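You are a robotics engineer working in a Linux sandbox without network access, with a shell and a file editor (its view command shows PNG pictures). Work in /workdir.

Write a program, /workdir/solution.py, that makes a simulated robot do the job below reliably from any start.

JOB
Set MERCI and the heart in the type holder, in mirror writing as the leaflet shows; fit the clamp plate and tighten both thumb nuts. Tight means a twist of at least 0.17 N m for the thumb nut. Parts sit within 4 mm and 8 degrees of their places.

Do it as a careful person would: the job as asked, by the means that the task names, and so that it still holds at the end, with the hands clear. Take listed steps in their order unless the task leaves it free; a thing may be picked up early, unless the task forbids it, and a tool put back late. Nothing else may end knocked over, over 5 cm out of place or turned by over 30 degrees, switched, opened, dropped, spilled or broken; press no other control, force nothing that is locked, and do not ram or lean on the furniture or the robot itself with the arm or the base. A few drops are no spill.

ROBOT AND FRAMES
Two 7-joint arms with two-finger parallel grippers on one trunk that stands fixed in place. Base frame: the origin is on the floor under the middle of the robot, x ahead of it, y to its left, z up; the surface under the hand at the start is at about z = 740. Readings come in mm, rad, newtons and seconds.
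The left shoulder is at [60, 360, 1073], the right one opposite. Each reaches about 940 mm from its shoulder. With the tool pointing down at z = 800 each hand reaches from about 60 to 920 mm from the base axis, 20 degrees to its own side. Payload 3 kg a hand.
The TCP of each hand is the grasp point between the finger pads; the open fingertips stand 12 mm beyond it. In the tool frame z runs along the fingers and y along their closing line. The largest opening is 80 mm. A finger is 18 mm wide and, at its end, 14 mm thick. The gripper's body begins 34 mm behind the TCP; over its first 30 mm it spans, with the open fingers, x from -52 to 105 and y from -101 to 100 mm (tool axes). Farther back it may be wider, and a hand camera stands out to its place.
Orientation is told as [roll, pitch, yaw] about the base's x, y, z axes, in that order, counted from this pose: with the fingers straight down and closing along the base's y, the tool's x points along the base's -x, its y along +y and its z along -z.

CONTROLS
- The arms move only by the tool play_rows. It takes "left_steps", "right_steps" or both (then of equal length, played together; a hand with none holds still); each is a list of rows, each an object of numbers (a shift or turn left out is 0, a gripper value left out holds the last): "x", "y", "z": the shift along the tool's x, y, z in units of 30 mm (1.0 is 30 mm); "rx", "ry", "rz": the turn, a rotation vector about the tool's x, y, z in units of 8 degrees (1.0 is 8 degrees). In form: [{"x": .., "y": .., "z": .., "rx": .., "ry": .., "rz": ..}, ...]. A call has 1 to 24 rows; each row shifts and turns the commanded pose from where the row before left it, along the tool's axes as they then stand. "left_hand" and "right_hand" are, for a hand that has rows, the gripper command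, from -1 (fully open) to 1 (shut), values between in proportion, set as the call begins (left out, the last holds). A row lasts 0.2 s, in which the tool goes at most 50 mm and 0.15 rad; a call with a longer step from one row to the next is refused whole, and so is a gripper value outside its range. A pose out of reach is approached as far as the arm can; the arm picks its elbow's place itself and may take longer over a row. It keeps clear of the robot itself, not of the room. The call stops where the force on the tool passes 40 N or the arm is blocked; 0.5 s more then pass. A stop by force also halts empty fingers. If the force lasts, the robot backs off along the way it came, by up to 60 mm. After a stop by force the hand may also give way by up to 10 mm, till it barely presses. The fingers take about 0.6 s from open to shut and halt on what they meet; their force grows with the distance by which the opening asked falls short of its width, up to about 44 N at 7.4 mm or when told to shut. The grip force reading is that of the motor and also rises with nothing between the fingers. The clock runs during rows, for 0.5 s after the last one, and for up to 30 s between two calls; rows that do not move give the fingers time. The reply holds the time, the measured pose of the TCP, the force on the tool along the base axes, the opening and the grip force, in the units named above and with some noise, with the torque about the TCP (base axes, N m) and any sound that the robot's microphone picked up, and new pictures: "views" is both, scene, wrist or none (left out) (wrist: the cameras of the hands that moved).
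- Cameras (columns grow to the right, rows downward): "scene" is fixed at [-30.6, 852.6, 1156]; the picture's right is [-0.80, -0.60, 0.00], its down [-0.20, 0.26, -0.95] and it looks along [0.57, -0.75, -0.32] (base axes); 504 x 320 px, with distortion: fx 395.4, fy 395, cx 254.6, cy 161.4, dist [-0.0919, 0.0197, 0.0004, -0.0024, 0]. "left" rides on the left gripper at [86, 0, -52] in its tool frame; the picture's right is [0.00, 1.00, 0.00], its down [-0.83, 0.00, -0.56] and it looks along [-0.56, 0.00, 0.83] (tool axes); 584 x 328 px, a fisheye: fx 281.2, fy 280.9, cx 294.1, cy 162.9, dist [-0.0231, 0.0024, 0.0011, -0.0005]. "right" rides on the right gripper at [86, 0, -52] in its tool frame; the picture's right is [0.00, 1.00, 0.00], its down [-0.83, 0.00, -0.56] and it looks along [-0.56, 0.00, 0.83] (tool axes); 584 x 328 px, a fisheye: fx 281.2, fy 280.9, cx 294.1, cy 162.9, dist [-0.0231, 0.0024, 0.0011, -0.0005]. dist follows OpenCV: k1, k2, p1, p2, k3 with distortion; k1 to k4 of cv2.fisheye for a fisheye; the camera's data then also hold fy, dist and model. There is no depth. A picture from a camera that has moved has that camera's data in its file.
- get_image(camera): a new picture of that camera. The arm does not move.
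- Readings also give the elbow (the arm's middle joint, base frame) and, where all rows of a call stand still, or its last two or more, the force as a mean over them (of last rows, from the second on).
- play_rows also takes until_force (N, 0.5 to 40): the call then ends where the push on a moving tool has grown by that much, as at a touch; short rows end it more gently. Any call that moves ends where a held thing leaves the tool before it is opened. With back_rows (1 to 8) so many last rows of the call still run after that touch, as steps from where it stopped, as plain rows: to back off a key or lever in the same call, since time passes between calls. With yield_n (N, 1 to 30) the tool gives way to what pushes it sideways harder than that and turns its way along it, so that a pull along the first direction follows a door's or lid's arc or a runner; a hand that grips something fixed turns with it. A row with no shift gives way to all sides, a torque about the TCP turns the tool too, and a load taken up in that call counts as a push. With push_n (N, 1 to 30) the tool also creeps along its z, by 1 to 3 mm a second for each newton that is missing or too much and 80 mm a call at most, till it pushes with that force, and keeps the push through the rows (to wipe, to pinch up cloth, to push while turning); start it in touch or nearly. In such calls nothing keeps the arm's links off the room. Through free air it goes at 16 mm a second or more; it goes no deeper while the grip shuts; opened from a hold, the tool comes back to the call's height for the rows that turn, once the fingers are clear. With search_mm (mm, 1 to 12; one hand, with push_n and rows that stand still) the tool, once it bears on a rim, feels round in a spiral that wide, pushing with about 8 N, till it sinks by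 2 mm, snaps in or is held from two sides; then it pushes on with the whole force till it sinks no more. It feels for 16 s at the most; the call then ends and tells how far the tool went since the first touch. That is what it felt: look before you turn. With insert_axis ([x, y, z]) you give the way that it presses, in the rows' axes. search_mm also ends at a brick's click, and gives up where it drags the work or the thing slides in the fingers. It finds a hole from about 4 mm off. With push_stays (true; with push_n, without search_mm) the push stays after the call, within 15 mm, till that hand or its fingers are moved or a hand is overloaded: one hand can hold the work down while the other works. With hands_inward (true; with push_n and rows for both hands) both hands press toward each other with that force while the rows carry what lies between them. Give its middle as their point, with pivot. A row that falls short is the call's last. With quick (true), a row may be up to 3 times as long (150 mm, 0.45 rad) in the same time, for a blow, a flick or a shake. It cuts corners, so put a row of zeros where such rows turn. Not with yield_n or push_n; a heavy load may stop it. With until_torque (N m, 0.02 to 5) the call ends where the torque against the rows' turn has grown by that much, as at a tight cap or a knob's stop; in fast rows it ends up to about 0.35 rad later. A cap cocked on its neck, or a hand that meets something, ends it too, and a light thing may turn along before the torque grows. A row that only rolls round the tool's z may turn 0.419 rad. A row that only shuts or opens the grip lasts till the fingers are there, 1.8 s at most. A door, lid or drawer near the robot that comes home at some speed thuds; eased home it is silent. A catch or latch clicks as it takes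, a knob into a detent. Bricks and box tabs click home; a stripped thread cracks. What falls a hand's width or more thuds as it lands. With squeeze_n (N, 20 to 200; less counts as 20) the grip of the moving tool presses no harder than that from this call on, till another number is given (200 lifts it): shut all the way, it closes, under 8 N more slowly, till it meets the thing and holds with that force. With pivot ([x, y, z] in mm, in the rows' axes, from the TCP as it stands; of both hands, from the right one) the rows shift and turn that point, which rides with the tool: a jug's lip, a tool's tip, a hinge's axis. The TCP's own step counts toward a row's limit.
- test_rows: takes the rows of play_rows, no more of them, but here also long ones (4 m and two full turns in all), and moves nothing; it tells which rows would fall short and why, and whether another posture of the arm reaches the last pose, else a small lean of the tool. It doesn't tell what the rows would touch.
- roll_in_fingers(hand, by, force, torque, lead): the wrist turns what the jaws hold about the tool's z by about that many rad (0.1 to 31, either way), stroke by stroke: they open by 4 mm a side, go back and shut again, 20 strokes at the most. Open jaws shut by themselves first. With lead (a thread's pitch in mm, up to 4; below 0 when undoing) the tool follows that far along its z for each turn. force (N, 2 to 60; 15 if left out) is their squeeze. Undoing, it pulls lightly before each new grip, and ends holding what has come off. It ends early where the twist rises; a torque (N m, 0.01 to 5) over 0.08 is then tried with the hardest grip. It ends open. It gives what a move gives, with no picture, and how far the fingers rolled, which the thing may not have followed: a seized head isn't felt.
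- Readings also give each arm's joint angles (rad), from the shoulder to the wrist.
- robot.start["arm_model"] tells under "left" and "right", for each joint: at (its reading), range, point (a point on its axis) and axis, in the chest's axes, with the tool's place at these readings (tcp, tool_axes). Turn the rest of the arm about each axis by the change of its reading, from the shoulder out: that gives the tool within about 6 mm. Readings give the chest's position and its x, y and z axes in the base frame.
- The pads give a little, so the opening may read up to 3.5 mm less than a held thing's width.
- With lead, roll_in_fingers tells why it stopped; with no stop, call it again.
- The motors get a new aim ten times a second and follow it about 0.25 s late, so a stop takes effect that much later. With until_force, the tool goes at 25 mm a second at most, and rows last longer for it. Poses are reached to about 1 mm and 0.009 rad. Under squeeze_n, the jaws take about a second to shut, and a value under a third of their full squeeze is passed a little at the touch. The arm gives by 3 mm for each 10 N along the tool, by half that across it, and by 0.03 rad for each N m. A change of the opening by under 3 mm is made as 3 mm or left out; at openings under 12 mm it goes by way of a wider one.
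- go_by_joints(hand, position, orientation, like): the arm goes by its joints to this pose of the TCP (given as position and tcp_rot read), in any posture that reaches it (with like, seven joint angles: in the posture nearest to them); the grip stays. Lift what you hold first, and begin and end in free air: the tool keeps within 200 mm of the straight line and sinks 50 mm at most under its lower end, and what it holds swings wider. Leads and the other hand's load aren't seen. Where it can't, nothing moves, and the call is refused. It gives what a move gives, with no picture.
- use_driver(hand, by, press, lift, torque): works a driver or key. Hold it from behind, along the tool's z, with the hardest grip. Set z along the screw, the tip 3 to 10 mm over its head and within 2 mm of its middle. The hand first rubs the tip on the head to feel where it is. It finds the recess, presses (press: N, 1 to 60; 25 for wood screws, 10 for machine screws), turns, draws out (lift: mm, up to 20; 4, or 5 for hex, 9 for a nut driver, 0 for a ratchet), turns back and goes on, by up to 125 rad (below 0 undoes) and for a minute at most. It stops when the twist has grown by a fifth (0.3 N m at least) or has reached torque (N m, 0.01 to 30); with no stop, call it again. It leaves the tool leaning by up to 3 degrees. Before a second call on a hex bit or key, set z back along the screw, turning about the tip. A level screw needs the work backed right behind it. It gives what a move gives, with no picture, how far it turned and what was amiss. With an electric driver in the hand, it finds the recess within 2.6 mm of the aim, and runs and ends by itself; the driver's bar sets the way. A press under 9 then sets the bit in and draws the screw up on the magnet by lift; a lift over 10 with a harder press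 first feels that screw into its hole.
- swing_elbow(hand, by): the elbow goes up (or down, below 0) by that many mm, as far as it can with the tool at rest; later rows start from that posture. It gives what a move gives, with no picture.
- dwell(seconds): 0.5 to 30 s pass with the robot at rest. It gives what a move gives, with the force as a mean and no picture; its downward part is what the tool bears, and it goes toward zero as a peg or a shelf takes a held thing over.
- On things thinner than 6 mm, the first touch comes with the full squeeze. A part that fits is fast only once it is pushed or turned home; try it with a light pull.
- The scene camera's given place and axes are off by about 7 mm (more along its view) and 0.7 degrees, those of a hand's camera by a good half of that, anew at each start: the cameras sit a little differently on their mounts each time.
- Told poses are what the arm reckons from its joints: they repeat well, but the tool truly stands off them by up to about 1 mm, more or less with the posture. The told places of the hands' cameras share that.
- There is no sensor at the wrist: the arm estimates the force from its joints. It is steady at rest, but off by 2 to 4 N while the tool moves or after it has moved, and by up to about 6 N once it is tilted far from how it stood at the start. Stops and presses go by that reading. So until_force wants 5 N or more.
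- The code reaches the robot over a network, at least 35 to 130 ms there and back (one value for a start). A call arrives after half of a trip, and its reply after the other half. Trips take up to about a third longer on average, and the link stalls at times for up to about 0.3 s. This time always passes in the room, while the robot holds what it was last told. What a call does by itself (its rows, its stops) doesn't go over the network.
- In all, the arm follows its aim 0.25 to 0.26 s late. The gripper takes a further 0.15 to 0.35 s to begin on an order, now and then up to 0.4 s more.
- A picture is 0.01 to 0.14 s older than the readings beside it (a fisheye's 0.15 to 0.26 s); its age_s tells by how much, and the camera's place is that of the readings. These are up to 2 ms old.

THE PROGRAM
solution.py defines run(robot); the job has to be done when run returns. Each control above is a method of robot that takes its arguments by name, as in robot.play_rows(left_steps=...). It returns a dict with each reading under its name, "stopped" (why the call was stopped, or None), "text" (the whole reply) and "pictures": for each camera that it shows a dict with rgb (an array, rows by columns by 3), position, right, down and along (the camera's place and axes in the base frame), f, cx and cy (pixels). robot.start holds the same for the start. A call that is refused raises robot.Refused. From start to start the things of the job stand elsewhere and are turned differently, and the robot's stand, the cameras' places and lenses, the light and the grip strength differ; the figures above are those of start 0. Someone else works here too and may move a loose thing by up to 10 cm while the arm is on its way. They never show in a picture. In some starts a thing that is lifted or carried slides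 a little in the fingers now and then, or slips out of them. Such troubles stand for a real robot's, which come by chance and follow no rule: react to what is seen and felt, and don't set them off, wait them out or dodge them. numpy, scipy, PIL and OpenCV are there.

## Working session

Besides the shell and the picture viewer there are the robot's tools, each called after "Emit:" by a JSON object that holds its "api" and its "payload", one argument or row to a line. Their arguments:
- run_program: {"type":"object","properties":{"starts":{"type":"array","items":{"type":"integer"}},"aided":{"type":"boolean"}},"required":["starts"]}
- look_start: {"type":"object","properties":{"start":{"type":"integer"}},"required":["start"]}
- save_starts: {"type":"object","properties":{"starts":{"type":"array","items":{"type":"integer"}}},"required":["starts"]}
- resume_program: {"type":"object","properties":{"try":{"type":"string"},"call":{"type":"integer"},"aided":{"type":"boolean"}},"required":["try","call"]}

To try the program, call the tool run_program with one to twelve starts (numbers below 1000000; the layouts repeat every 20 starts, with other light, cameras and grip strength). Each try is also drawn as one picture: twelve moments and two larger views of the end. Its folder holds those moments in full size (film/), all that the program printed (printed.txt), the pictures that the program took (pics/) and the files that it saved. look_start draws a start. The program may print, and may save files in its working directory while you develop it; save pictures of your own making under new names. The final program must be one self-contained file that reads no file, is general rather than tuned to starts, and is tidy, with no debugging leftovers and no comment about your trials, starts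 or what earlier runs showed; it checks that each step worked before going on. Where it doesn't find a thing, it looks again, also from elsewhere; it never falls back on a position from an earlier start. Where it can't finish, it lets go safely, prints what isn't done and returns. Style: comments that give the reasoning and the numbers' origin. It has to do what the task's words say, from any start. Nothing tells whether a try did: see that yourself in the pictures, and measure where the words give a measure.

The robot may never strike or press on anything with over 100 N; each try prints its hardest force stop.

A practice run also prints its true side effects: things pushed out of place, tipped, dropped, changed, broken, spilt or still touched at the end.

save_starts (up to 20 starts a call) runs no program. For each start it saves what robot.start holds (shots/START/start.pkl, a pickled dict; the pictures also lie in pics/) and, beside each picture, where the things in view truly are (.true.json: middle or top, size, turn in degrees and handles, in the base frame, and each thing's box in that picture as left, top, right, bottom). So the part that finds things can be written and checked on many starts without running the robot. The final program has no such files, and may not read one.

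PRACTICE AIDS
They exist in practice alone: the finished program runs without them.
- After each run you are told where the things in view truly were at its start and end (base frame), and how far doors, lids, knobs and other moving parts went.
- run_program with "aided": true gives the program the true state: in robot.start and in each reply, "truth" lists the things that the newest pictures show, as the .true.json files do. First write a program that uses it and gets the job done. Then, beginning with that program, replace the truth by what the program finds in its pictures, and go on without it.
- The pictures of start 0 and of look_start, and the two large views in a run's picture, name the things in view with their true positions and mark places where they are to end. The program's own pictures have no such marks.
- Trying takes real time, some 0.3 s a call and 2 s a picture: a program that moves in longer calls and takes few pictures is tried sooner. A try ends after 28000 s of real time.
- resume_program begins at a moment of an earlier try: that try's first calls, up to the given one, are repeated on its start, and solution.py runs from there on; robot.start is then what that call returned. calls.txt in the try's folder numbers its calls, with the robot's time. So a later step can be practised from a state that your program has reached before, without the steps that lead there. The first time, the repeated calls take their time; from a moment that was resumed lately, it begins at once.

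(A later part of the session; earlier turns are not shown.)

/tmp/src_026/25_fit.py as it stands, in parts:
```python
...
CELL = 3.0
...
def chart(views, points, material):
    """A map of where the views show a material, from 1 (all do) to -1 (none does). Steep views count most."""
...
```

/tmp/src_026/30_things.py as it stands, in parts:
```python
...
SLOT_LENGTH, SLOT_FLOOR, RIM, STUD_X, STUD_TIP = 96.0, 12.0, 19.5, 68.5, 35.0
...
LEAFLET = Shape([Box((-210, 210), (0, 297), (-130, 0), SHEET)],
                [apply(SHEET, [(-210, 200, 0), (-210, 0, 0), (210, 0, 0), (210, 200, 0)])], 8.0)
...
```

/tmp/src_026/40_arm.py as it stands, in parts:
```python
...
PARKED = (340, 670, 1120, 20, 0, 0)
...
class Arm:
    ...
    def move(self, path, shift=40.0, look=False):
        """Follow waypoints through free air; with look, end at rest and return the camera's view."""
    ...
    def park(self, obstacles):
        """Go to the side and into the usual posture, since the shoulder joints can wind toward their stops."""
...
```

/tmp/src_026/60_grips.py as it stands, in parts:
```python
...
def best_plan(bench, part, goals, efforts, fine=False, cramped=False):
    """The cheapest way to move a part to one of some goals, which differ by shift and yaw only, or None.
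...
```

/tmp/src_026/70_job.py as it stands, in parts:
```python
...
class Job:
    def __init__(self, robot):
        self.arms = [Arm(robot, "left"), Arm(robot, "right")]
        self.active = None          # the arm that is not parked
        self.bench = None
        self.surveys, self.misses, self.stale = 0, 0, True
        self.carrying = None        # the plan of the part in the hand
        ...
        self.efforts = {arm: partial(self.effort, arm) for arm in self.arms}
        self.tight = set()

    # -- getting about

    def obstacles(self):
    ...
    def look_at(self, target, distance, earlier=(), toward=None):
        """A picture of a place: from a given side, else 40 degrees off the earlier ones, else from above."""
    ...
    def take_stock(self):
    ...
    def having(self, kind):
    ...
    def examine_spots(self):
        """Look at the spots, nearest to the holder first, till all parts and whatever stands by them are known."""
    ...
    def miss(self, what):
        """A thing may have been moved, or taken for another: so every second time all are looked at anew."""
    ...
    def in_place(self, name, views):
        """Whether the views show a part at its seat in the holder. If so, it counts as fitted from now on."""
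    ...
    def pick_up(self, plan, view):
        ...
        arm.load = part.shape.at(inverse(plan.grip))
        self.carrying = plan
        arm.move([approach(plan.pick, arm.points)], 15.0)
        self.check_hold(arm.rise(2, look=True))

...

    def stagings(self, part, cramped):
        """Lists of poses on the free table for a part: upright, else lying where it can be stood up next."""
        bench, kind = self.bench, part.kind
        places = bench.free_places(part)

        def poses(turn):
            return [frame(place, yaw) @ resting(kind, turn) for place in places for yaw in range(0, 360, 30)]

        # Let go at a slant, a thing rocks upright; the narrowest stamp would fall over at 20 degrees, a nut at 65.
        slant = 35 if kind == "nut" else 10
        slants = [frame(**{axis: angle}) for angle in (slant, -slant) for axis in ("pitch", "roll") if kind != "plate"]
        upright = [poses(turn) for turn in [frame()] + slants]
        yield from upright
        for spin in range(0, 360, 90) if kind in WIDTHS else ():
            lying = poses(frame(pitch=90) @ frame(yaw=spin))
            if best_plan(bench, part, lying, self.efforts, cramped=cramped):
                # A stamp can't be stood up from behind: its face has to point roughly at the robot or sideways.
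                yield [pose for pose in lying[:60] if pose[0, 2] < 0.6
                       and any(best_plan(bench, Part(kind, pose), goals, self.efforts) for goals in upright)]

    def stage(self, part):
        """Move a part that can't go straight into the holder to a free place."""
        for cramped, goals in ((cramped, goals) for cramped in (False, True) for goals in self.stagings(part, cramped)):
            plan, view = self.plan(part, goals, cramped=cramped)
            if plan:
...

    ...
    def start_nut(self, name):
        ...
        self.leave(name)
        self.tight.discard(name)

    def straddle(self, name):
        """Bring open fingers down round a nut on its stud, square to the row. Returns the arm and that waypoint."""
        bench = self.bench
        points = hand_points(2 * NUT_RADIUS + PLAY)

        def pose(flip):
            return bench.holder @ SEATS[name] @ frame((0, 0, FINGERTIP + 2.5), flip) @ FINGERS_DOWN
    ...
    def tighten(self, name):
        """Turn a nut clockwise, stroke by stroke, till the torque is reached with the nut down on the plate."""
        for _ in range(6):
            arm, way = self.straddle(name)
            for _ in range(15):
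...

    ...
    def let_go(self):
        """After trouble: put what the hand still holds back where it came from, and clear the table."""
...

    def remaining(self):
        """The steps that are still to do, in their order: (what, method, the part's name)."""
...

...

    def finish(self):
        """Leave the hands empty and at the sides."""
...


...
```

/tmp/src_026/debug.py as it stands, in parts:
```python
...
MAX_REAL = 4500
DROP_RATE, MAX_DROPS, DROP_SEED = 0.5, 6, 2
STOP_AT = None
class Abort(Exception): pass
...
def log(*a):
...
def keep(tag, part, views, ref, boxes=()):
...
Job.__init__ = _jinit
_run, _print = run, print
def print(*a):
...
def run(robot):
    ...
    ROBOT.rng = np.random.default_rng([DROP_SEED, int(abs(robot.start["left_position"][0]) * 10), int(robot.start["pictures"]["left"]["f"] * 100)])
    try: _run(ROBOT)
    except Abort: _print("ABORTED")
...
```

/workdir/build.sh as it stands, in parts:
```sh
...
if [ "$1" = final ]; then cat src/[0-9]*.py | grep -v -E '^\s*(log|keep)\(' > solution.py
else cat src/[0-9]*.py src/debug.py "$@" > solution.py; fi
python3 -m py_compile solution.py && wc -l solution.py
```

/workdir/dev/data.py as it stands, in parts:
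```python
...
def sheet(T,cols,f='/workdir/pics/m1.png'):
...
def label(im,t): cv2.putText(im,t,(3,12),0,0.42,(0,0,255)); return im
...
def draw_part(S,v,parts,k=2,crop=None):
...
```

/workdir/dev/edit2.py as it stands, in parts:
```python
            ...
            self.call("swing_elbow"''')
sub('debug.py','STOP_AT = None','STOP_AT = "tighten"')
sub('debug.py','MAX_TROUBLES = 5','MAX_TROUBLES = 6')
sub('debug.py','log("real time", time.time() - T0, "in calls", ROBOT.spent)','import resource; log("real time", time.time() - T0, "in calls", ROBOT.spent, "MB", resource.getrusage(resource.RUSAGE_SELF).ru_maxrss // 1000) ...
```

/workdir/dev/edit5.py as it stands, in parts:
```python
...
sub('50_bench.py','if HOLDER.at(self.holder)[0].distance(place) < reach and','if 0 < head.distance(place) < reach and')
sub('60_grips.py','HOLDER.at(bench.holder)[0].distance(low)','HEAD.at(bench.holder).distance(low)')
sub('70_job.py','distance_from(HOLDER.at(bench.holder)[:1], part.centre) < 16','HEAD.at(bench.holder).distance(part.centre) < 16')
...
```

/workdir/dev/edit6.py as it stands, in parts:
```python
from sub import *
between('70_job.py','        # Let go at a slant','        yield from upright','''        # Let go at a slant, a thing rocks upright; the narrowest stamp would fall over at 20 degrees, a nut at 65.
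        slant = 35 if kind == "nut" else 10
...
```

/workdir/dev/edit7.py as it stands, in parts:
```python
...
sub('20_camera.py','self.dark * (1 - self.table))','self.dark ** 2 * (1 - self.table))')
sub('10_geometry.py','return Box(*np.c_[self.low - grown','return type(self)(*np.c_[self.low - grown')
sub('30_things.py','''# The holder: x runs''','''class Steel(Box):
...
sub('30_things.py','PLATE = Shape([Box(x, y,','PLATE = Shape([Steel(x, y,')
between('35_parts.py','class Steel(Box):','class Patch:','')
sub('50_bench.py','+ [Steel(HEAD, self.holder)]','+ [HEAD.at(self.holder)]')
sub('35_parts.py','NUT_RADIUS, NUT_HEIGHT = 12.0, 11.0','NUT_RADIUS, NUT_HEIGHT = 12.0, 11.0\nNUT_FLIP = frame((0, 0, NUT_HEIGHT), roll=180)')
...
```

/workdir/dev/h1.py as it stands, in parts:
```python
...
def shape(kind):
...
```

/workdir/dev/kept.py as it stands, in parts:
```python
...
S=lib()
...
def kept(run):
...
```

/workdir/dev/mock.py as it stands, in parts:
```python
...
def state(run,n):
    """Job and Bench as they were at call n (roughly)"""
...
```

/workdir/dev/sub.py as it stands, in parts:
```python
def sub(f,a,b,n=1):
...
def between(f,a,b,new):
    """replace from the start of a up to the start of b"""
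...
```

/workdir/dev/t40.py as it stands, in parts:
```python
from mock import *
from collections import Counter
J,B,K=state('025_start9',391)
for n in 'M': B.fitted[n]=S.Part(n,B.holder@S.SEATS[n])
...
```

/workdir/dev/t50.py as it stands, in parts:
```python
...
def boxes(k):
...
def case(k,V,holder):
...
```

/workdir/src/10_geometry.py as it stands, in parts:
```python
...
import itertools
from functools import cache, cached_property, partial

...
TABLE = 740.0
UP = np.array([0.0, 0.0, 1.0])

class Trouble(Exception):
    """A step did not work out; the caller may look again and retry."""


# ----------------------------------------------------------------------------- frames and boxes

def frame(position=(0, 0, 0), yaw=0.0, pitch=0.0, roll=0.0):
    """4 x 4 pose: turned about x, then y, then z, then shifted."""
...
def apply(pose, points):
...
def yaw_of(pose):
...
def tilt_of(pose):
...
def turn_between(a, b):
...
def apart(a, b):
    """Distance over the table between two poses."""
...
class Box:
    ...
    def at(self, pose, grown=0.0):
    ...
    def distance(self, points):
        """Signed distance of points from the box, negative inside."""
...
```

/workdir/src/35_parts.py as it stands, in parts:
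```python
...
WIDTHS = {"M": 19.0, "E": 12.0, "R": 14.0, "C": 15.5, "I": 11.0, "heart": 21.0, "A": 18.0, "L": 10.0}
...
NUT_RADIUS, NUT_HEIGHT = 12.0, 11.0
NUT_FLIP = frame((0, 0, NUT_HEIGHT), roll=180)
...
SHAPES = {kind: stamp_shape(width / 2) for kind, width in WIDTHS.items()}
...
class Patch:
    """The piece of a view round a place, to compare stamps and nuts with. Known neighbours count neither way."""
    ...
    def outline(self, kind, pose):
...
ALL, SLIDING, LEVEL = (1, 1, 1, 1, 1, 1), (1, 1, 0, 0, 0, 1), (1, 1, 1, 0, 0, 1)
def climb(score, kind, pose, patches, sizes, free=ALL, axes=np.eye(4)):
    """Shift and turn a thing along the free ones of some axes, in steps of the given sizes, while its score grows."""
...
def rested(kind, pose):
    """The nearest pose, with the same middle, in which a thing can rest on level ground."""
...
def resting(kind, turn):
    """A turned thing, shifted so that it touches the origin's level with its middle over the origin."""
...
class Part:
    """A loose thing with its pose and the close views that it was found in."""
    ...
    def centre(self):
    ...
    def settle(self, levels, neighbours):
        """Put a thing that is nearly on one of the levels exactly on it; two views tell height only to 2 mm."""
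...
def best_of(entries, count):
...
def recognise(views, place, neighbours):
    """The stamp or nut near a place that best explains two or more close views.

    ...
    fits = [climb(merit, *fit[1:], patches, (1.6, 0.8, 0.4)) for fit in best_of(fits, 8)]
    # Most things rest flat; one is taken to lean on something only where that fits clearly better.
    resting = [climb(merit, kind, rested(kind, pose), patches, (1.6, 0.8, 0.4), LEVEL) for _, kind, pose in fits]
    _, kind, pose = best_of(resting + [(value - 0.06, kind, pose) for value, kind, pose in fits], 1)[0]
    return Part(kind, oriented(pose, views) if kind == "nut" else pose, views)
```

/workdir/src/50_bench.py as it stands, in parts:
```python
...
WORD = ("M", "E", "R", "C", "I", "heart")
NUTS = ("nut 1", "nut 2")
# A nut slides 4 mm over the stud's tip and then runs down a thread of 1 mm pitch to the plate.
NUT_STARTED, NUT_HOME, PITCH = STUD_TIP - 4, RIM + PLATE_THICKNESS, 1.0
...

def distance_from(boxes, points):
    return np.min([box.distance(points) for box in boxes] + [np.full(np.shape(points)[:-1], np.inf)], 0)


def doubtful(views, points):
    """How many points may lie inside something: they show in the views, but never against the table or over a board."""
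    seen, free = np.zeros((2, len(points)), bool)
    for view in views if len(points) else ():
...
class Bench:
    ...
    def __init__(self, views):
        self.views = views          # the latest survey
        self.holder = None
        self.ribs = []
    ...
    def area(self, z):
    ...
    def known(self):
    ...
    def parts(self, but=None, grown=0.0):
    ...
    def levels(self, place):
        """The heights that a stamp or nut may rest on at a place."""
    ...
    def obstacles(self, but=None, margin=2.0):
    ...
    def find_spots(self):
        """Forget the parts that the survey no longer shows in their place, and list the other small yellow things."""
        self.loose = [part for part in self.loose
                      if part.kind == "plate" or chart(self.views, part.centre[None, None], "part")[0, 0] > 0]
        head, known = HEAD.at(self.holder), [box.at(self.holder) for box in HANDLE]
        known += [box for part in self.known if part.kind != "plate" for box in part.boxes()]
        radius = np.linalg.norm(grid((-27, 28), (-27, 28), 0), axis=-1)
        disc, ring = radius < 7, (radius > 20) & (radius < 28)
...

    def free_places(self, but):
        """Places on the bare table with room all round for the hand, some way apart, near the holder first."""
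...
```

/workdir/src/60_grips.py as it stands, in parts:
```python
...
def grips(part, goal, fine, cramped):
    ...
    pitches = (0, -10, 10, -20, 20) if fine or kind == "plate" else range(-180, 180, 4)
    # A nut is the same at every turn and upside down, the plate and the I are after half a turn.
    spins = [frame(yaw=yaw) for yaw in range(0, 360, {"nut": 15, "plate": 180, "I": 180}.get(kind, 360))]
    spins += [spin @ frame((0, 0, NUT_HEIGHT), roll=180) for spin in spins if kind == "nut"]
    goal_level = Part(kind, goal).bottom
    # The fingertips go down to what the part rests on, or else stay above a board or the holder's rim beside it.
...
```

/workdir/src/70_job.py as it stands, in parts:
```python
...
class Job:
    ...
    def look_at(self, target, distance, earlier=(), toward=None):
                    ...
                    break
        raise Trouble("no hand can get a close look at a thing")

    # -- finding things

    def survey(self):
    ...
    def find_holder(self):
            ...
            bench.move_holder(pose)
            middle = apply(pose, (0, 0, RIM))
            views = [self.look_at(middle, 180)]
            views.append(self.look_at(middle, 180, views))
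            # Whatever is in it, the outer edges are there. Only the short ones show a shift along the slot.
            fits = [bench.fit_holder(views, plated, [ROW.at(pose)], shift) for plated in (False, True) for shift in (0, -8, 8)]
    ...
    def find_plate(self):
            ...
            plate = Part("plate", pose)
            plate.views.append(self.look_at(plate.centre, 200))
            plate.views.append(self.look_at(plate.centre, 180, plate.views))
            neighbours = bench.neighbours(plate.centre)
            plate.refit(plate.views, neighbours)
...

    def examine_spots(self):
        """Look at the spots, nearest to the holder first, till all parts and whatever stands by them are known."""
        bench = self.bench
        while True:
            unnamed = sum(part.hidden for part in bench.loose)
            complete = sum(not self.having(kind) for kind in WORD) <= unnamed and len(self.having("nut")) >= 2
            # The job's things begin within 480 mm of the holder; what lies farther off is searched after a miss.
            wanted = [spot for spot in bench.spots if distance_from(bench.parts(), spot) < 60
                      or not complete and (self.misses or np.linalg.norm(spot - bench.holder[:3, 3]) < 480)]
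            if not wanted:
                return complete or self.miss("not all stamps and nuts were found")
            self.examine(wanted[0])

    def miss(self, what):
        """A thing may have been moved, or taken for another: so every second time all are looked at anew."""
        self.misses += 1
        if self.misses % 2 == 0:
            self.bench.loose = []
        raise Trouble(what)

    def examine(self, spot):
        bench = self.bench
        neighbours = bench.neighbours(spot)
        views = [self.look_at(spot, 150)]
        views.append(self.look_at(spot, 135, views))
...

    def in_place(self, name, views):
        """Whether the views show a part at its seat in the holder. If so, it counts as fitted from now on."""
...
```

```bash
cd /workdir/dev && sed -i "s/r\['kind'\] in t\['name'\].split()/r['kind'].lower() in t['name'].split()/" t51.py && python3 t51.py /tmp/r0.pkl /tmp/r1.pkl | cut -c1-130 | grep -v "^false.*False"
```

```text
394 time 1.8
BAD 025_start10 321 4 I True 0.56 0.95 tilt 23 | letter i stamp tilt 0 [-5.9 -2.1  1. ] | old I 23
BAD 025_start10 605 2 nut False 0.00 0.70 tilt 0 | thumb nut tilt 0 [-0.5  0.6 -0. ] | old heart 53
BAD 025_start13 661 2 A False 0.00 0.57 tilt 0 | thumb nut tilt 0 [ -1.9  24.5 -10.2] | old L 33
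BAD 025_start4 521 2 L False 0.15 0.66 tilt 59 | thumb nut tilt 0 [ 4.7  1.1 -9.8] | old heart 0
BAD 025_start4 580 2 L False 0.00 0.54 tilt 0 | thumb nut tilt 0 [ -2.1   4.  -17.5] | old L 98
BAD 025_start4 629 2 L False 0.00 0.65 tilt 57 | thumb nut tilt 0 [ 4.9  0.3 -9.7] | old L 98
BAD 025_start4 667 2 L False 0.00 0.65 tilt 59 | thumb nut tilt 0 [ 4.7  1.2 -9.8] | old heart 0
BAD 025_start4 705 2 heart False 0.10 0.73 tilt 46 | thumb nut tilt 0 [ -0.1   2.6 -11.1] | old L 90
BAD 025_start4 743 2 nut False 0.00 0.51 tilt 0 | thumb nut tilt 0 [ -0.    0.4 -11. ] | old L 90
BAD 025_start4 781 2 L False 0.00 0.66 tilt 58 | thumb nut tilt 0 [  3.6   1.1 -10.2] | old heart 0
BAD 025_start9 333 4 C False 0.77 0.00 tilt 88 | letter e stamp tilt 93 [ 0.4 -0.1 -3.5] | old A 83
BAD 025_start9 430 2 heart False 0.57 0.00 tilt 180 | letter e stamp tilt 93 [ 26.9   2.4 -17.6] | old heart 90
false 025_start9 434 2 L True 0.72 0.51 tilt 90 | | old heart 0
false 026_start23 441 4 nut True 0.55 0.86 tilt 55 | | old heart 60
BAD 026_start23 664 4 E True 0.84 -0.02 tilt 98 | letter e stamp tilt 73 [-1.2  0.1 -3.9] | old heart 34
BAD 026_start23 813 4 E True 0.81 -0.06 tilt 98 | letter e stamp tilt 73 [-1.4  0.2 -3.9] | old heart 13
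false 026_start23 839 4 L True 0.69 0.68 tilt 71 | | old heart 150
false 026_start24 868 4 nut True 0.61 0.67 tilt 56 | | old nut 0
false 026_start24 1004 4 L True 0.66 0.60 tilt 75 | | old C 74
false 026_start24 1119 4 L True 0.68 0.64 tilt 71 | | old C 75
BAD 026_start25 342 4 E False 0.79 0.72 tilt 83 | letter e stamp tilt 90 [ 0.8 -0.7 -1.3] | old L 90
false 026_start25 740 2 nut True 0.89 0.88 tilt 180 | | old nut 0
false 026_start29 649 4 L True 0.69 0.52 tilt 90 | | old heart 37
false 026_start29 794 4 L True 0.66 0.57 tilt 90 | | old heart 79
BAD 026_start31 371 4 L True 0.73 0.45 tilt 94 | letter c stamp tilt 81 [-1.9  1.8  3.5] | old R 98
BAD 026_start31 418 4 E True 0.77 0.34 tilt 98 | letter c stamp tilt 81 [ 0.9 -1.2 -0.7] | old E 75
BAD 026_start31 468 4 R True 0.83 0.27 tilt 98 | letter c stamp tilt 81 [-0.1  0.9 -1.6] | old R 98
BAD 026_start35 54 2 L True 0.72 0.96 tilt 9 | letter l stamp tilt 0 [-2.8  0.2 -4.5] | old L 0
```

```bash
cd /workdir/dev && cat > t52.py <<'E'
from t50 import *
T=[]
for a in sys.argv[1:]:
    run,n=a.split(':'); b,s=run.split('_')
    for k in kept('%s_start%s'%(b,s)):
        if k['tag']=='holder': holder=k['ref']
        if k['tag']=='examine' and k['n']==int(n):
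            V=k['V']; p,f,dt=case(k,V,holder); c=k['ref'][:3,3]
            print(a,p.kind,f,'%.2f %.2f'%(p.likeness,p.marked),S.tilt_of(p.pose),p.bottom)
            A=[label(draw_part(S,v,[p],2,(c,40*2)),a) for v in V]
            for v,im in zip(V,A):
                q=S.Patch(v,c,boxes(k)); m=np.uint8(np.clip(128+127*q.gain,0,255)); m=cv2.resize(m,(100,100)); im[-100:,:100]=m[...,None]
            T+=A+[np.zeros_like(A[0])]*(4-len(A))
sheet(T,4)
E
python3 t52.py 025_10:321 026_35:54 026_23:664
```

```text
025_10:321 I True 0.56 0.95 22.984143146228405 752.0
026_35:54 L True 0.72 0.96 9.124085302273016 740.0
026_23:664 E True 0.84 -0.02 98.04906170173129 752.0
```

View /workdir/pics/m1.png

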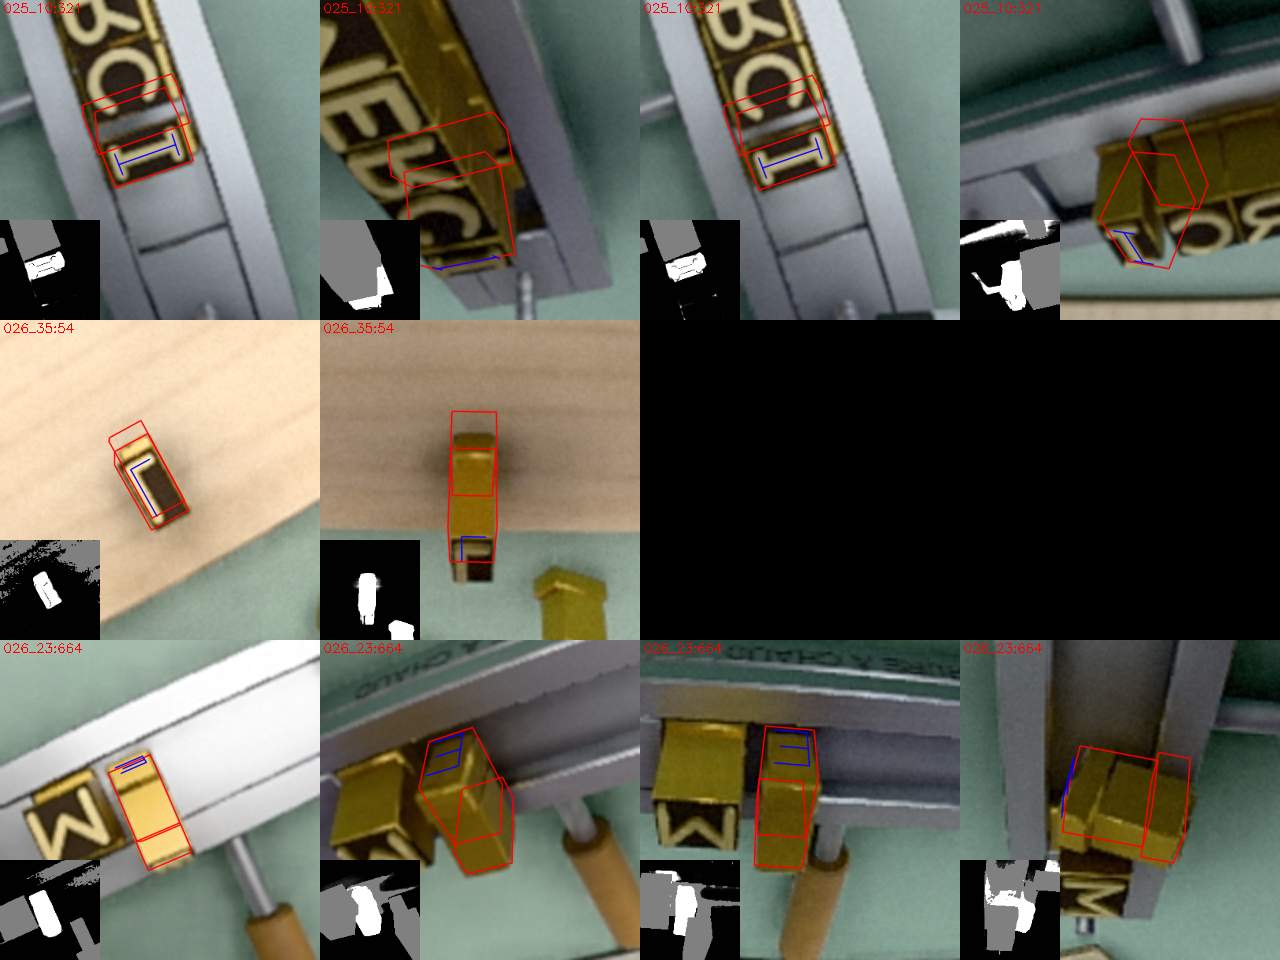

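```bash
cd /workdir/dev && cat > edit8.py <<'E'
from sub import *
# distance_from moves next to Box
between('50_bench.py','def distance_from(','def doubtful(','')
s=open('/workdir/src/10_geometry.py').read().rstrip('\n')
open('/workdir/src/10_geometry.py','w').write(s+'''


def distance_from(boxes, points):
    return np.min([box.distance(points) for box in boxes] + [np.full(np.shape(points)[:-1], np.inf)], 0)

''')
between('35_parts.py','    # Most things rest flat;','    return Part(kind, oriented','''    flat = [climb(merit, kind, rested(kind, pose), patches, (1.6, 0.8, 0.4), LEVEL) for _, kind, pose in fits]

    def overlap(kind, pose):
        solid = [box for box in neighbours if not isinstance(box, Steel)]
        return max(0, -2 - distance_from(solid, apply(pose, SHAPES[kind].points)).min())

    # Most things rest flat; one is taken to lean only where that fits clearly better, and not through a neighbour.
    _, kind, pose = best_of([(value - doubt - 0.05 * overlap(kind, pose), kind, pose)
                             for doubt, entries in ((0, flat), (0.06, fits)) for value, kind, pose in entries], 1)[0]
''')
sub('10_geometry.py','''class Trouble(Exception):
    """A step did not work out; the caller may look again and retry."""
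''','''class Trouble(Exception):
    """A step did not work out; the caller may look again and retry."""


class OutOfSight(Trouble):
    """No hand's camera can get near a place."""
''')
sub('10_geometry.py','from functools','from contextlib import suppress\nfrom functools')
sub('70_job.py','raise Trouble("no hand can get a close look','raise OutOfSight("no hand can get a close look')
sub('70_job.py','''    # -- finding things
''','''    def close_views(self, target, distance):
        """Two pictures of a place from different sides, or none if it can't be seen."""
        with suppress(OutOfSight):
            view = self.look_at(target, distance + 15)
            return [view, self.look_at(target, distance, [view])]

    # -- finding things
''')
sub('70_job.py','''            middle = apply(pose, (0, 0, RIM))
            views = [self.look_at(middle, 180)]
            views.append(self.look_at(middle, 180, views))
''','''            views = self.close_views(apply(pose, (0, 0, RIM)), 175)
            if not views:
                continue
''')
sub('70_job.py','''            plate.views.append(self.look_at(plate.centre, 200))
            plate.views.append(self.look_at(plate.centre, 180, plate.views))
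''','''            plate.views = self.close_views(plate.centre, 185)
            if not plate.views:
                continue
''')
between('70_job.py','    def examine_spots(self):','    def miss(','''    def examine_spots(self):
        """Look at the spots, nearest to the holder first, till all parts and whatever stands by them are known."""
        bench = self.bench

        def worth_a_look(spot):
            # The job's things begin within 480 mm of the holder. Farther off, what has turned up since comes first.
            near = np.linalg.norm(spot - bench.holder[:3, 3]) < 480
            if complete:
                return distance_from(bench.parts(), spot) < 60 or near and self.homes is None
            return near or self.misses > 3 or self.misses and chart(bench.first_views, spot[None, None], "yellow")[0, 0] < 0

        while True:
            unnamed = sum(part.hidden for part in bench.loose)
            complete = sum(not self.having(kind) for kind in WORD) <= unnamed and len(self.having("nut")) >= 2
            spot = next(filter(worth_a_look, bench.spots), None)
            if spot is None:
                break
            self.examine(spot)
        if not complete:
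            self.miss("not all stamps and nuts were found")
        if self.homes is None:
            self.homes = {part.kind: part.pose for kind in SPARES for part in self.having(kind) if tilt_of(part.pose) < 1}

''')
between('70_job.py','    def examine(self, spot):','    def in_place(','''    def identify(self, spot):
        """The stamp or nut that is most like what lies at a spot, and whether it fits well enough."""
        views, neighbours = self.close_views(spot, 135), self.bench.neighbours(spot)
        if not views:
            return None, False
        part = recognise(views, spot, neighbours)
        found = part.settle(self.bench.levels(part.centre), neighbours)
        # A thing that leans or fits badly gets two more looks, one that lies gets them at both its ends.
        if part.likeness > 0.5 and part.centre[2] > TABLE and not (found and part.named and tilt_of(part.pose) < 1):
            axis = part.pose[:3, 2]
            with suppress(OutOfSight):
                for toward in (axis, -axis) if abs(axis[2]) < 0.7 else (None, None):
                    views.append(self.look_at(part.centre, 135, views, toward))
            part = recognise(views, part.centre, neighbours)
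            found = part.settle(self.bench.levels(part.centre), neighbours)
        log("examine", spot, part.kind, found, part.likeness, part.marked, part.centre, yaw_of(part.pose), tilt_of(part.pose))
        keep("examine", part, views, frame(spot), neighbours)
        # Among the things nearby is a brass bead with a hole, 18 mm across, that fills 0.6 of a nut's outline.
        return part, found and (part.kind != "nut" or part.likeness > 0.7)

    def examine(self, spot):
        bench = self.bench
        part, found = self.identify(spot)
        bench.spots = [other for other in bench.spots if other is not spot]
        if found:
            bench.loose.append(part)
            bench.spots = [other for other in bench.spots if distance_from(part.boxes(), other) > 6]
        elif part is None or part.likeness > 0.3:
            bench.clutter.append(spot)

''')
sub('50_bench.py','''        self.views = views          # the latest survey
''','''        self.first_views = views
        self.views = views          # the latest survey
''')
sub('50_bench.py','''NUTS = (''','''SPARES = [kind for kind in WIDTHS if kind not in WORD]
NUTS = (''')
sub('60_grips.py','''    # A nut is the same at every turn and upside down, the plate and the I are after half a turn.''','''    # A nut is the same at every turn, the plate and the I are after half a turn.''')
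sub('60_grips.py','''    spins += [spin @ frame((0, 0, NUT_HEIGHT), roll=180) for spin in spins if kind == "nut"]
''','')
between('50_bench.py','    def free_places(',None,'''    def free_places(self, part):
        """Places on the bare table with room all round for a part and the hand, some way apart, near the holder first."""
        points = self.area(TABLE)
        things = self.obstacles(part)[1:] + [box for pose in self.leaflets for box in LEAFLET.at(pose, 60)]
        bare = (chart(self.views, points, "table") > 0.3) & (distance_from(things, points + 10 * UP) > 0)
        room = CELL * cv2.distanceTransform(np.pad(bare, 1).astype(np.uint8), cv2.DIST_L2, 5)[1:-1, 1:-1]
        spare = room - (90 if part.kind == "plate" else 42)
        score = np.minimum(spare, 33) - 0.1 * np.linalg.norm(points - self.holder[:3, 3], axis=-1) - 1000 * (spare < 0)
        places = []
        while len(places) < 10 and score.max() > -500:
            places.append(points[np.unravel_index(np.argmax(score), score.shape)])
            score[np.linalg.norm(points - places[-1], axis=-1) < 70] = -1000
        return places
''')
E
python3 edit8.py && python3 t52.py 025_10:321 025_10:368 025_10:427 && cat > t53.py <<'E'
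from mock import *
import glob
for f in sorted(glob.glob('/workdir/runs/02*')):
    run=f.split('/')[-1]
    try: J,B,K=state(run,45)
    except Exception as e: print(run,e); continue
    B.find_spots(); P=B.free_places(S.Part('plate',np.eye(4))); print(run,len(P),[tuple(int(x) for x in p[:2]) for p in P[:4]],'spots near',sum(np.linalg.norm(s-B.holder[:3,3])<480 for s in B.spots),len(B.spots))
E
python3 t53.py
```

```text
025_10:321 I True 0.68 0.79 0.0 752.0
025_10:368 I True 0.70 0.81 1.2074182697257333e-06 752.0
025_10:427 I True 0.59 0.91 8.537736462515939e-07 752.0
024_start0 8 [(604, -371), (676, -365), (544, 499), (526, -347)] spots near 10 16
024_start1 5 [(418, -395), (433, 34), (658, 421), (730, 424)] spots near 10 14
024_start11 10 [(739, -320), (403, -158), (406, -230), (412, -302)] spots near 11 13
024_start13 5 [(685, 367), (631, -434), (697, 436), (700, -422)] spots near 10 18
024_start16 10 [(682, -323), (655, -389), (754, -326), (727, -392)] spots near 11 14
024_start17 8 [(619, -284), (568, -335), (643, 526), (505, 544)] spots near 10 17
024_start2 7 [(496, -236), (775, -533), (841, -503), (733, 286)] spots near 10 15
024_start6 7 [(685, 238), (688, 325), (355, -506), (676, -536)] spots near 10 17
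024_start7 9 [(580, 313), (562, 382), (643, 280), (640, 352)] spots near 10 16
024_start9 6 [(655, -302), (721, -275), (700, 541), (601, 556)] spots near 10 14
025_start10 10 [(550, -269), (616, -293), (541, 532), (637, 529)] spots near 10 16
025_start12 8 [(589, 373), (577, 442), (637, 481), (649, 331)] spots near 10 18
025_start13 5 [(685, 367), (631, -434), (697, 436), (700, -422)] spots near 10 18
025_start14 6 [(715, -374), (706, -446), (778, -407), (769, -479)] spots near 10 17
025_start18 8 [(622, -344), (694, -347), (712, 436), (748, -392)] spots near 10 16
025_start2 7 [(496, -233), (775, -533), (841, -503), (730, 289)] spots near 10 15
025_start4 10 [(637, 385), (625, 454), (691, 430), (565, 499)] spots near 10 18
025_start9 7 [(655, -302), (724, -272), (706, 541), (604, 556)] spots near 10 14
026_start23 10 [(628, -476), (298, -203), (541, 313), (613, 310)] spots near 10 18
026_start24 9 [(640, 385), (625, 454), (694, 430), (604, -389)] spots near 10 18
026_start25 10 [(832, -530), (508, -377), (517, -545), (787, -584)] spots near 10 13
026_start28 9 [(787, -515), (463, -500), (454, -407), (694, 331)] spots near 10 18
026_start29 7 [(742, -251), (658, -302), (727, -320), (691, 535)] spots near 10 16
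026_start31 10 [(739, -317), (403, -167), (403, -239), (742, 526)] spots near 11 13
026_start35 10 [(304, -83), (616, 328), (580, 391), (640, 430)] spots near 10 18
026_start39 10 [(682, 391), (661, 460), (739, 433), (598, 496)] spots near 10 18
```

```bash
cd /workdir/dev && cat > edit9.py <<'E'
from sub import *
between('70_job.py','    def examine_spots(self):','    def miss(','''    def examine_spots(self):
        """Look at the spots within 480 mm of the holder, where the job's things begin, and farther off for lost ones."""
        bench = self.bench

        def complete():
            unread = sum(part.hidden for part in bench.loose)
            return sum(not self.having(kind) for kind in WORD) <= unread and len(self.having("nut")) >= 2

        def worth_a_look(spot):
            # What was there from the first is most likely the neighbours' own.
            new = chart(bench.first_views, spot[None, None], "yellow")[0, 0] < 0
            return np.linalg.norm(spot - bench.holder[:3, 3]) < 480 or not complete() and self.misses > (0 if new else 3)

        while (spot := next(filter(worth_a_look, bench.spots), None)) is not None:
            self.examine(spot)
        if not complete():
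            self.miss("not all stamps and nuts were found")
        for kind in SPARES:
            for part in self.having(kind):
                if tilt_of(part.pose) < 1 and not self.begun:
                    self.homes[kind] = part.pose

''')
sub('70_job.py','''        self.tight = set()
''','''        self.tight = set()
        self.begun = False          # whether anything has been picked up
        self.homes = {}             # where the spare stamps stood before that
''')
sub('70_job.py','''        self.carrying = plan
''','''        self.carrying, self.begun = plan, True
''')
sub('50_bench.py','''        """Forget the parts that the survey no longer shows in their place, and list the other small yellow things."""
        self.loose = [part for part in self.loose
                      if part.kind == "plate" or chart(self.views, part.centre[None, None], "part")[0, 0] > 0]''',
'''        """Forget the parts that the survey no longer shows in their place, and list the other small yellow things.

        The spares are listed anew in any case: they get no last look, which would show that one was knocked over.
        """
        self.loose = [part for part in self.loose if part.kind == "plate"
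                      or part.kind not in SPARES and chart(self.views, part.centre[None, None], "part")[0, 0] > 0]''')
between('70_job.py','    def stagings(self','    def stage(self','''    def stagings(self, part, cramped):
        """Lists of poses on the free table for a part: upright, else lying where it can be stood up next."""
        bench, kind = self.bench, part.kind
        places = bench.free_places(part)

        def poses(turn):
            return [frame(place, yaw) @ resting(kind, turn) for place in places for yaw in range(0, 360, 30)]

        if part.named and kind in self.homes:
            yield [self.homes[kind]]
        # Let go at a slant, a thing rocks upright; the narrowest stamp would fall over at 20 degrees, a nut at 65.
        slant = 35 if kind == "nut" else 10
        slants = [frame(**{axis: angle}) for angle in (slant, -slant) for axis in ("pitch", "roll") if kind != "plate"]
        upright = [poses(turn) for turn in [frame()] + slants]
        yield from upright
        # A stamp lies on its side and a nut on its rim; that also rocks back from up to 24 degrees.
        sideways = [frame(pitch=90) @ frame(yaw=spin) for spin in range(0, 360, 90)]
        for turn in {"plate": [], "nut": [frame(pitch=angle) for angle in (90, 100)]}.get(kind, sideways):
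            if best_plan(bench, part, poses(turn), self.efforts, cramped=cramped):
                # A stamp can't be stood up from behind: its face has to point roughly at the robot or sideways.
                yield [pose for pose in poses(turn)[:60] if pose[0, 2] < 0.6
                       and any(best_plan(bench, Part(kind, pose), goals, self.efforts) for goals in upright)]

''')
sub('70_job.py','''        self.tight.discard(name)
''','''        self.tight.discard(name)
        nut = self.bench.fitted[name]
        if nut.bottom < TABLE + NUT_HOME + 2.5:
            # It has slid right over the thread, so it is upside down after all.
            nut.pose = nut.pose @ NUT_FLIP
            self.bench.loose.append(self.bench.fitted.pop(name))
            self.stage(nut)
''')
sub('70_job.py','''        for _ in range(6):
            arm, way = self.straddle(name)''','''        # The 6 mm of thread take about 38 strokes.
        for _ in range(4):
            arm, way = self.straddle(name)''')
between('70_job.py','    def remaining(self):','    def finish(','''    def strays(self):
        """The spare stamps that a falling part has knocked over or aside; one that hides its face may be among them."""
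        unread = [part for part in self.bench.loose if part.hidden] if self.homes else []
        return [part for kind, home in self.homes.items() for part in self.having(kind) or unread
                if apart(part.pose, home) > 30 or turn_between(part.pose, home) > 20]

    def remaining(self):
        """The steps that are still to do, in their order: (what, method, the part or its name)."""
        fitted = self.bench.fitted if self.bench else {}
        steps = [(f"set the stamp {name}", self.set_stamp, name) for name in WORD]
        steps += [("fit the clamp plate", self.fit_plate, "plate")]
        steps += [(f"put thumb {name} on its stud", self.start_nut, name) for name in NUTS]
        return [step for step in steps if step[2] not in fitted] \\
            + [(f"tighten thumb {name}", self.tighten, name) for name in NUTS if name not in self.tight or name not in fitted] \\
            + [("put a spare stamp back", self.stage, part) for part in self.strays()]

    def work(self):
        # The hands start somewhere over the table: first up, above the leaflets, then aside.
        for arm in self.arms:
            arm.move([np.r_[arm.aim[:2], PARKED[2], arm.aim[3:]]])
            arm.park([])
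        attempts = Counter()
        while self.remaining():
            what, step, name = self.remaining()[0]
            if attempts[what] == 10:
                return
            try:
                if self.stale:
                    self.let_go()
                    self.take_stock()
                    continue
                log("STEP", what)
                step(name)
            except Trouble as trouble:
                print(f"Trying to {what}: {trouble}.")
                self.stale = True
            attempts[what] += 1

''')
sub('10_geometry.py','from contextlib','from collections import Counter\nfrom contextlib')
sub('debug.py','_run, _print = run, print','''class fake: place, count, mode = None, 0, 0
_oriented, _release = oriented, Job.release
def oriented(pose, views):
    pose = _oriented(pose, views)
    if fake.count < fake.mode and (fake.place is None or np.hypot(*(pose[:2, 3] - fake.place)) < 30):
        fake.place = pose[:2, 3]; log("FAKE FLIP"); return pose @ NUT_FLIP
    return pose
def _rel(self):
    plan = self.carrying
    if plan.part.kind == "nut" and apart(plan.goal, self.bench.holder) > 90: fake.place = plan.goal[:2, 3]; fake.count += 1
    _release(self)
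Job.release = _rel
_run, _print = run, print''')
sub('debug.py','    try: _run(ROBOT)','    fake.mode = int(ROBOT.rng.choice(FAKE))\n    try: _run(ROBOT)')
sub('debug.py','STOP_AT = None','STOP_AT = "tighten"\nFAKE = (2, 3)')
sub('debug.py','0.5, 6, 2','0.35, 3, 3')
E
python3 edit9.py && cd .. && ./build.sh && for f in runs/02[456]*/log.txt; do grep -A40 "STEP put thumb" $f | grep "in place nut" | head -2; done | awk '{print $11}' | sort -n | tr '\n' ' '; grep "in place nut" runs/026_start28/log.txt | head -3
```

```text
2141 solution.py
-0.9 -0.9 -0.8 -0.4 -0.4 0.0 0.5 1.2 1.3 1.8 2.8 4.3 4.6 5.0 5.2 5.2 5.2 5.3 5.4 5.4 5.5 5.5 5.5 5.5 5.6 5.6 5.7 5.7 5.9 5.9 6.0 6.0 6.1 6.1 6.2 6.5 6.6 6.9 7.1 7.2 7.2 7.2 7.3 7.4  401   648 in place nut 1 0.78 0.00 [0.2 0.2 5.6 0.0 0.0 0.0]
 415   669 in place nut 2 0.89 0.00 [0.2 0.1 5.6 0.0 0.0 0.0]
 417   671 in place nut 1 0.68 0.00 [0.2 0.3 5.5 0.0 0.0 -0.0]
```

```bash
cd /workdir && for f in runs/02[456]*/log.txt; do awk -v f=$f '/STEP/{s=$0} /PRINT/{s=""} /in place nut/ && s ~ /put thumb/ {print f, $0}' $f; done | awk '$12<5.0' | cut -c1-120; echo; for f in runs/02[456]*/log.txt; do awk -v f=$f '/STEP/{s=$0} /PRINT/{s=""} /in place nut/ && s ~ /put thumb/ {print f, $0}' $f; done | wc -l
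```

```text
runs/024_start11/log.txt  243   428 in place nut 1 0.70 0.00 [0.0 0.2 4.6 0.0 0.0 -0.0]
runs/025_start12/log.txt  783  1330 in place nut 1 0.63 0.00 [-0.3 -0.4 2.8 0.0 0.0 -0.0]
runs/026_start25/log.txt  757  1239 in place nut 2 0.81 0.00 [0.0 -0.3 -0.6 0.0 0.0 0.0]

39
```

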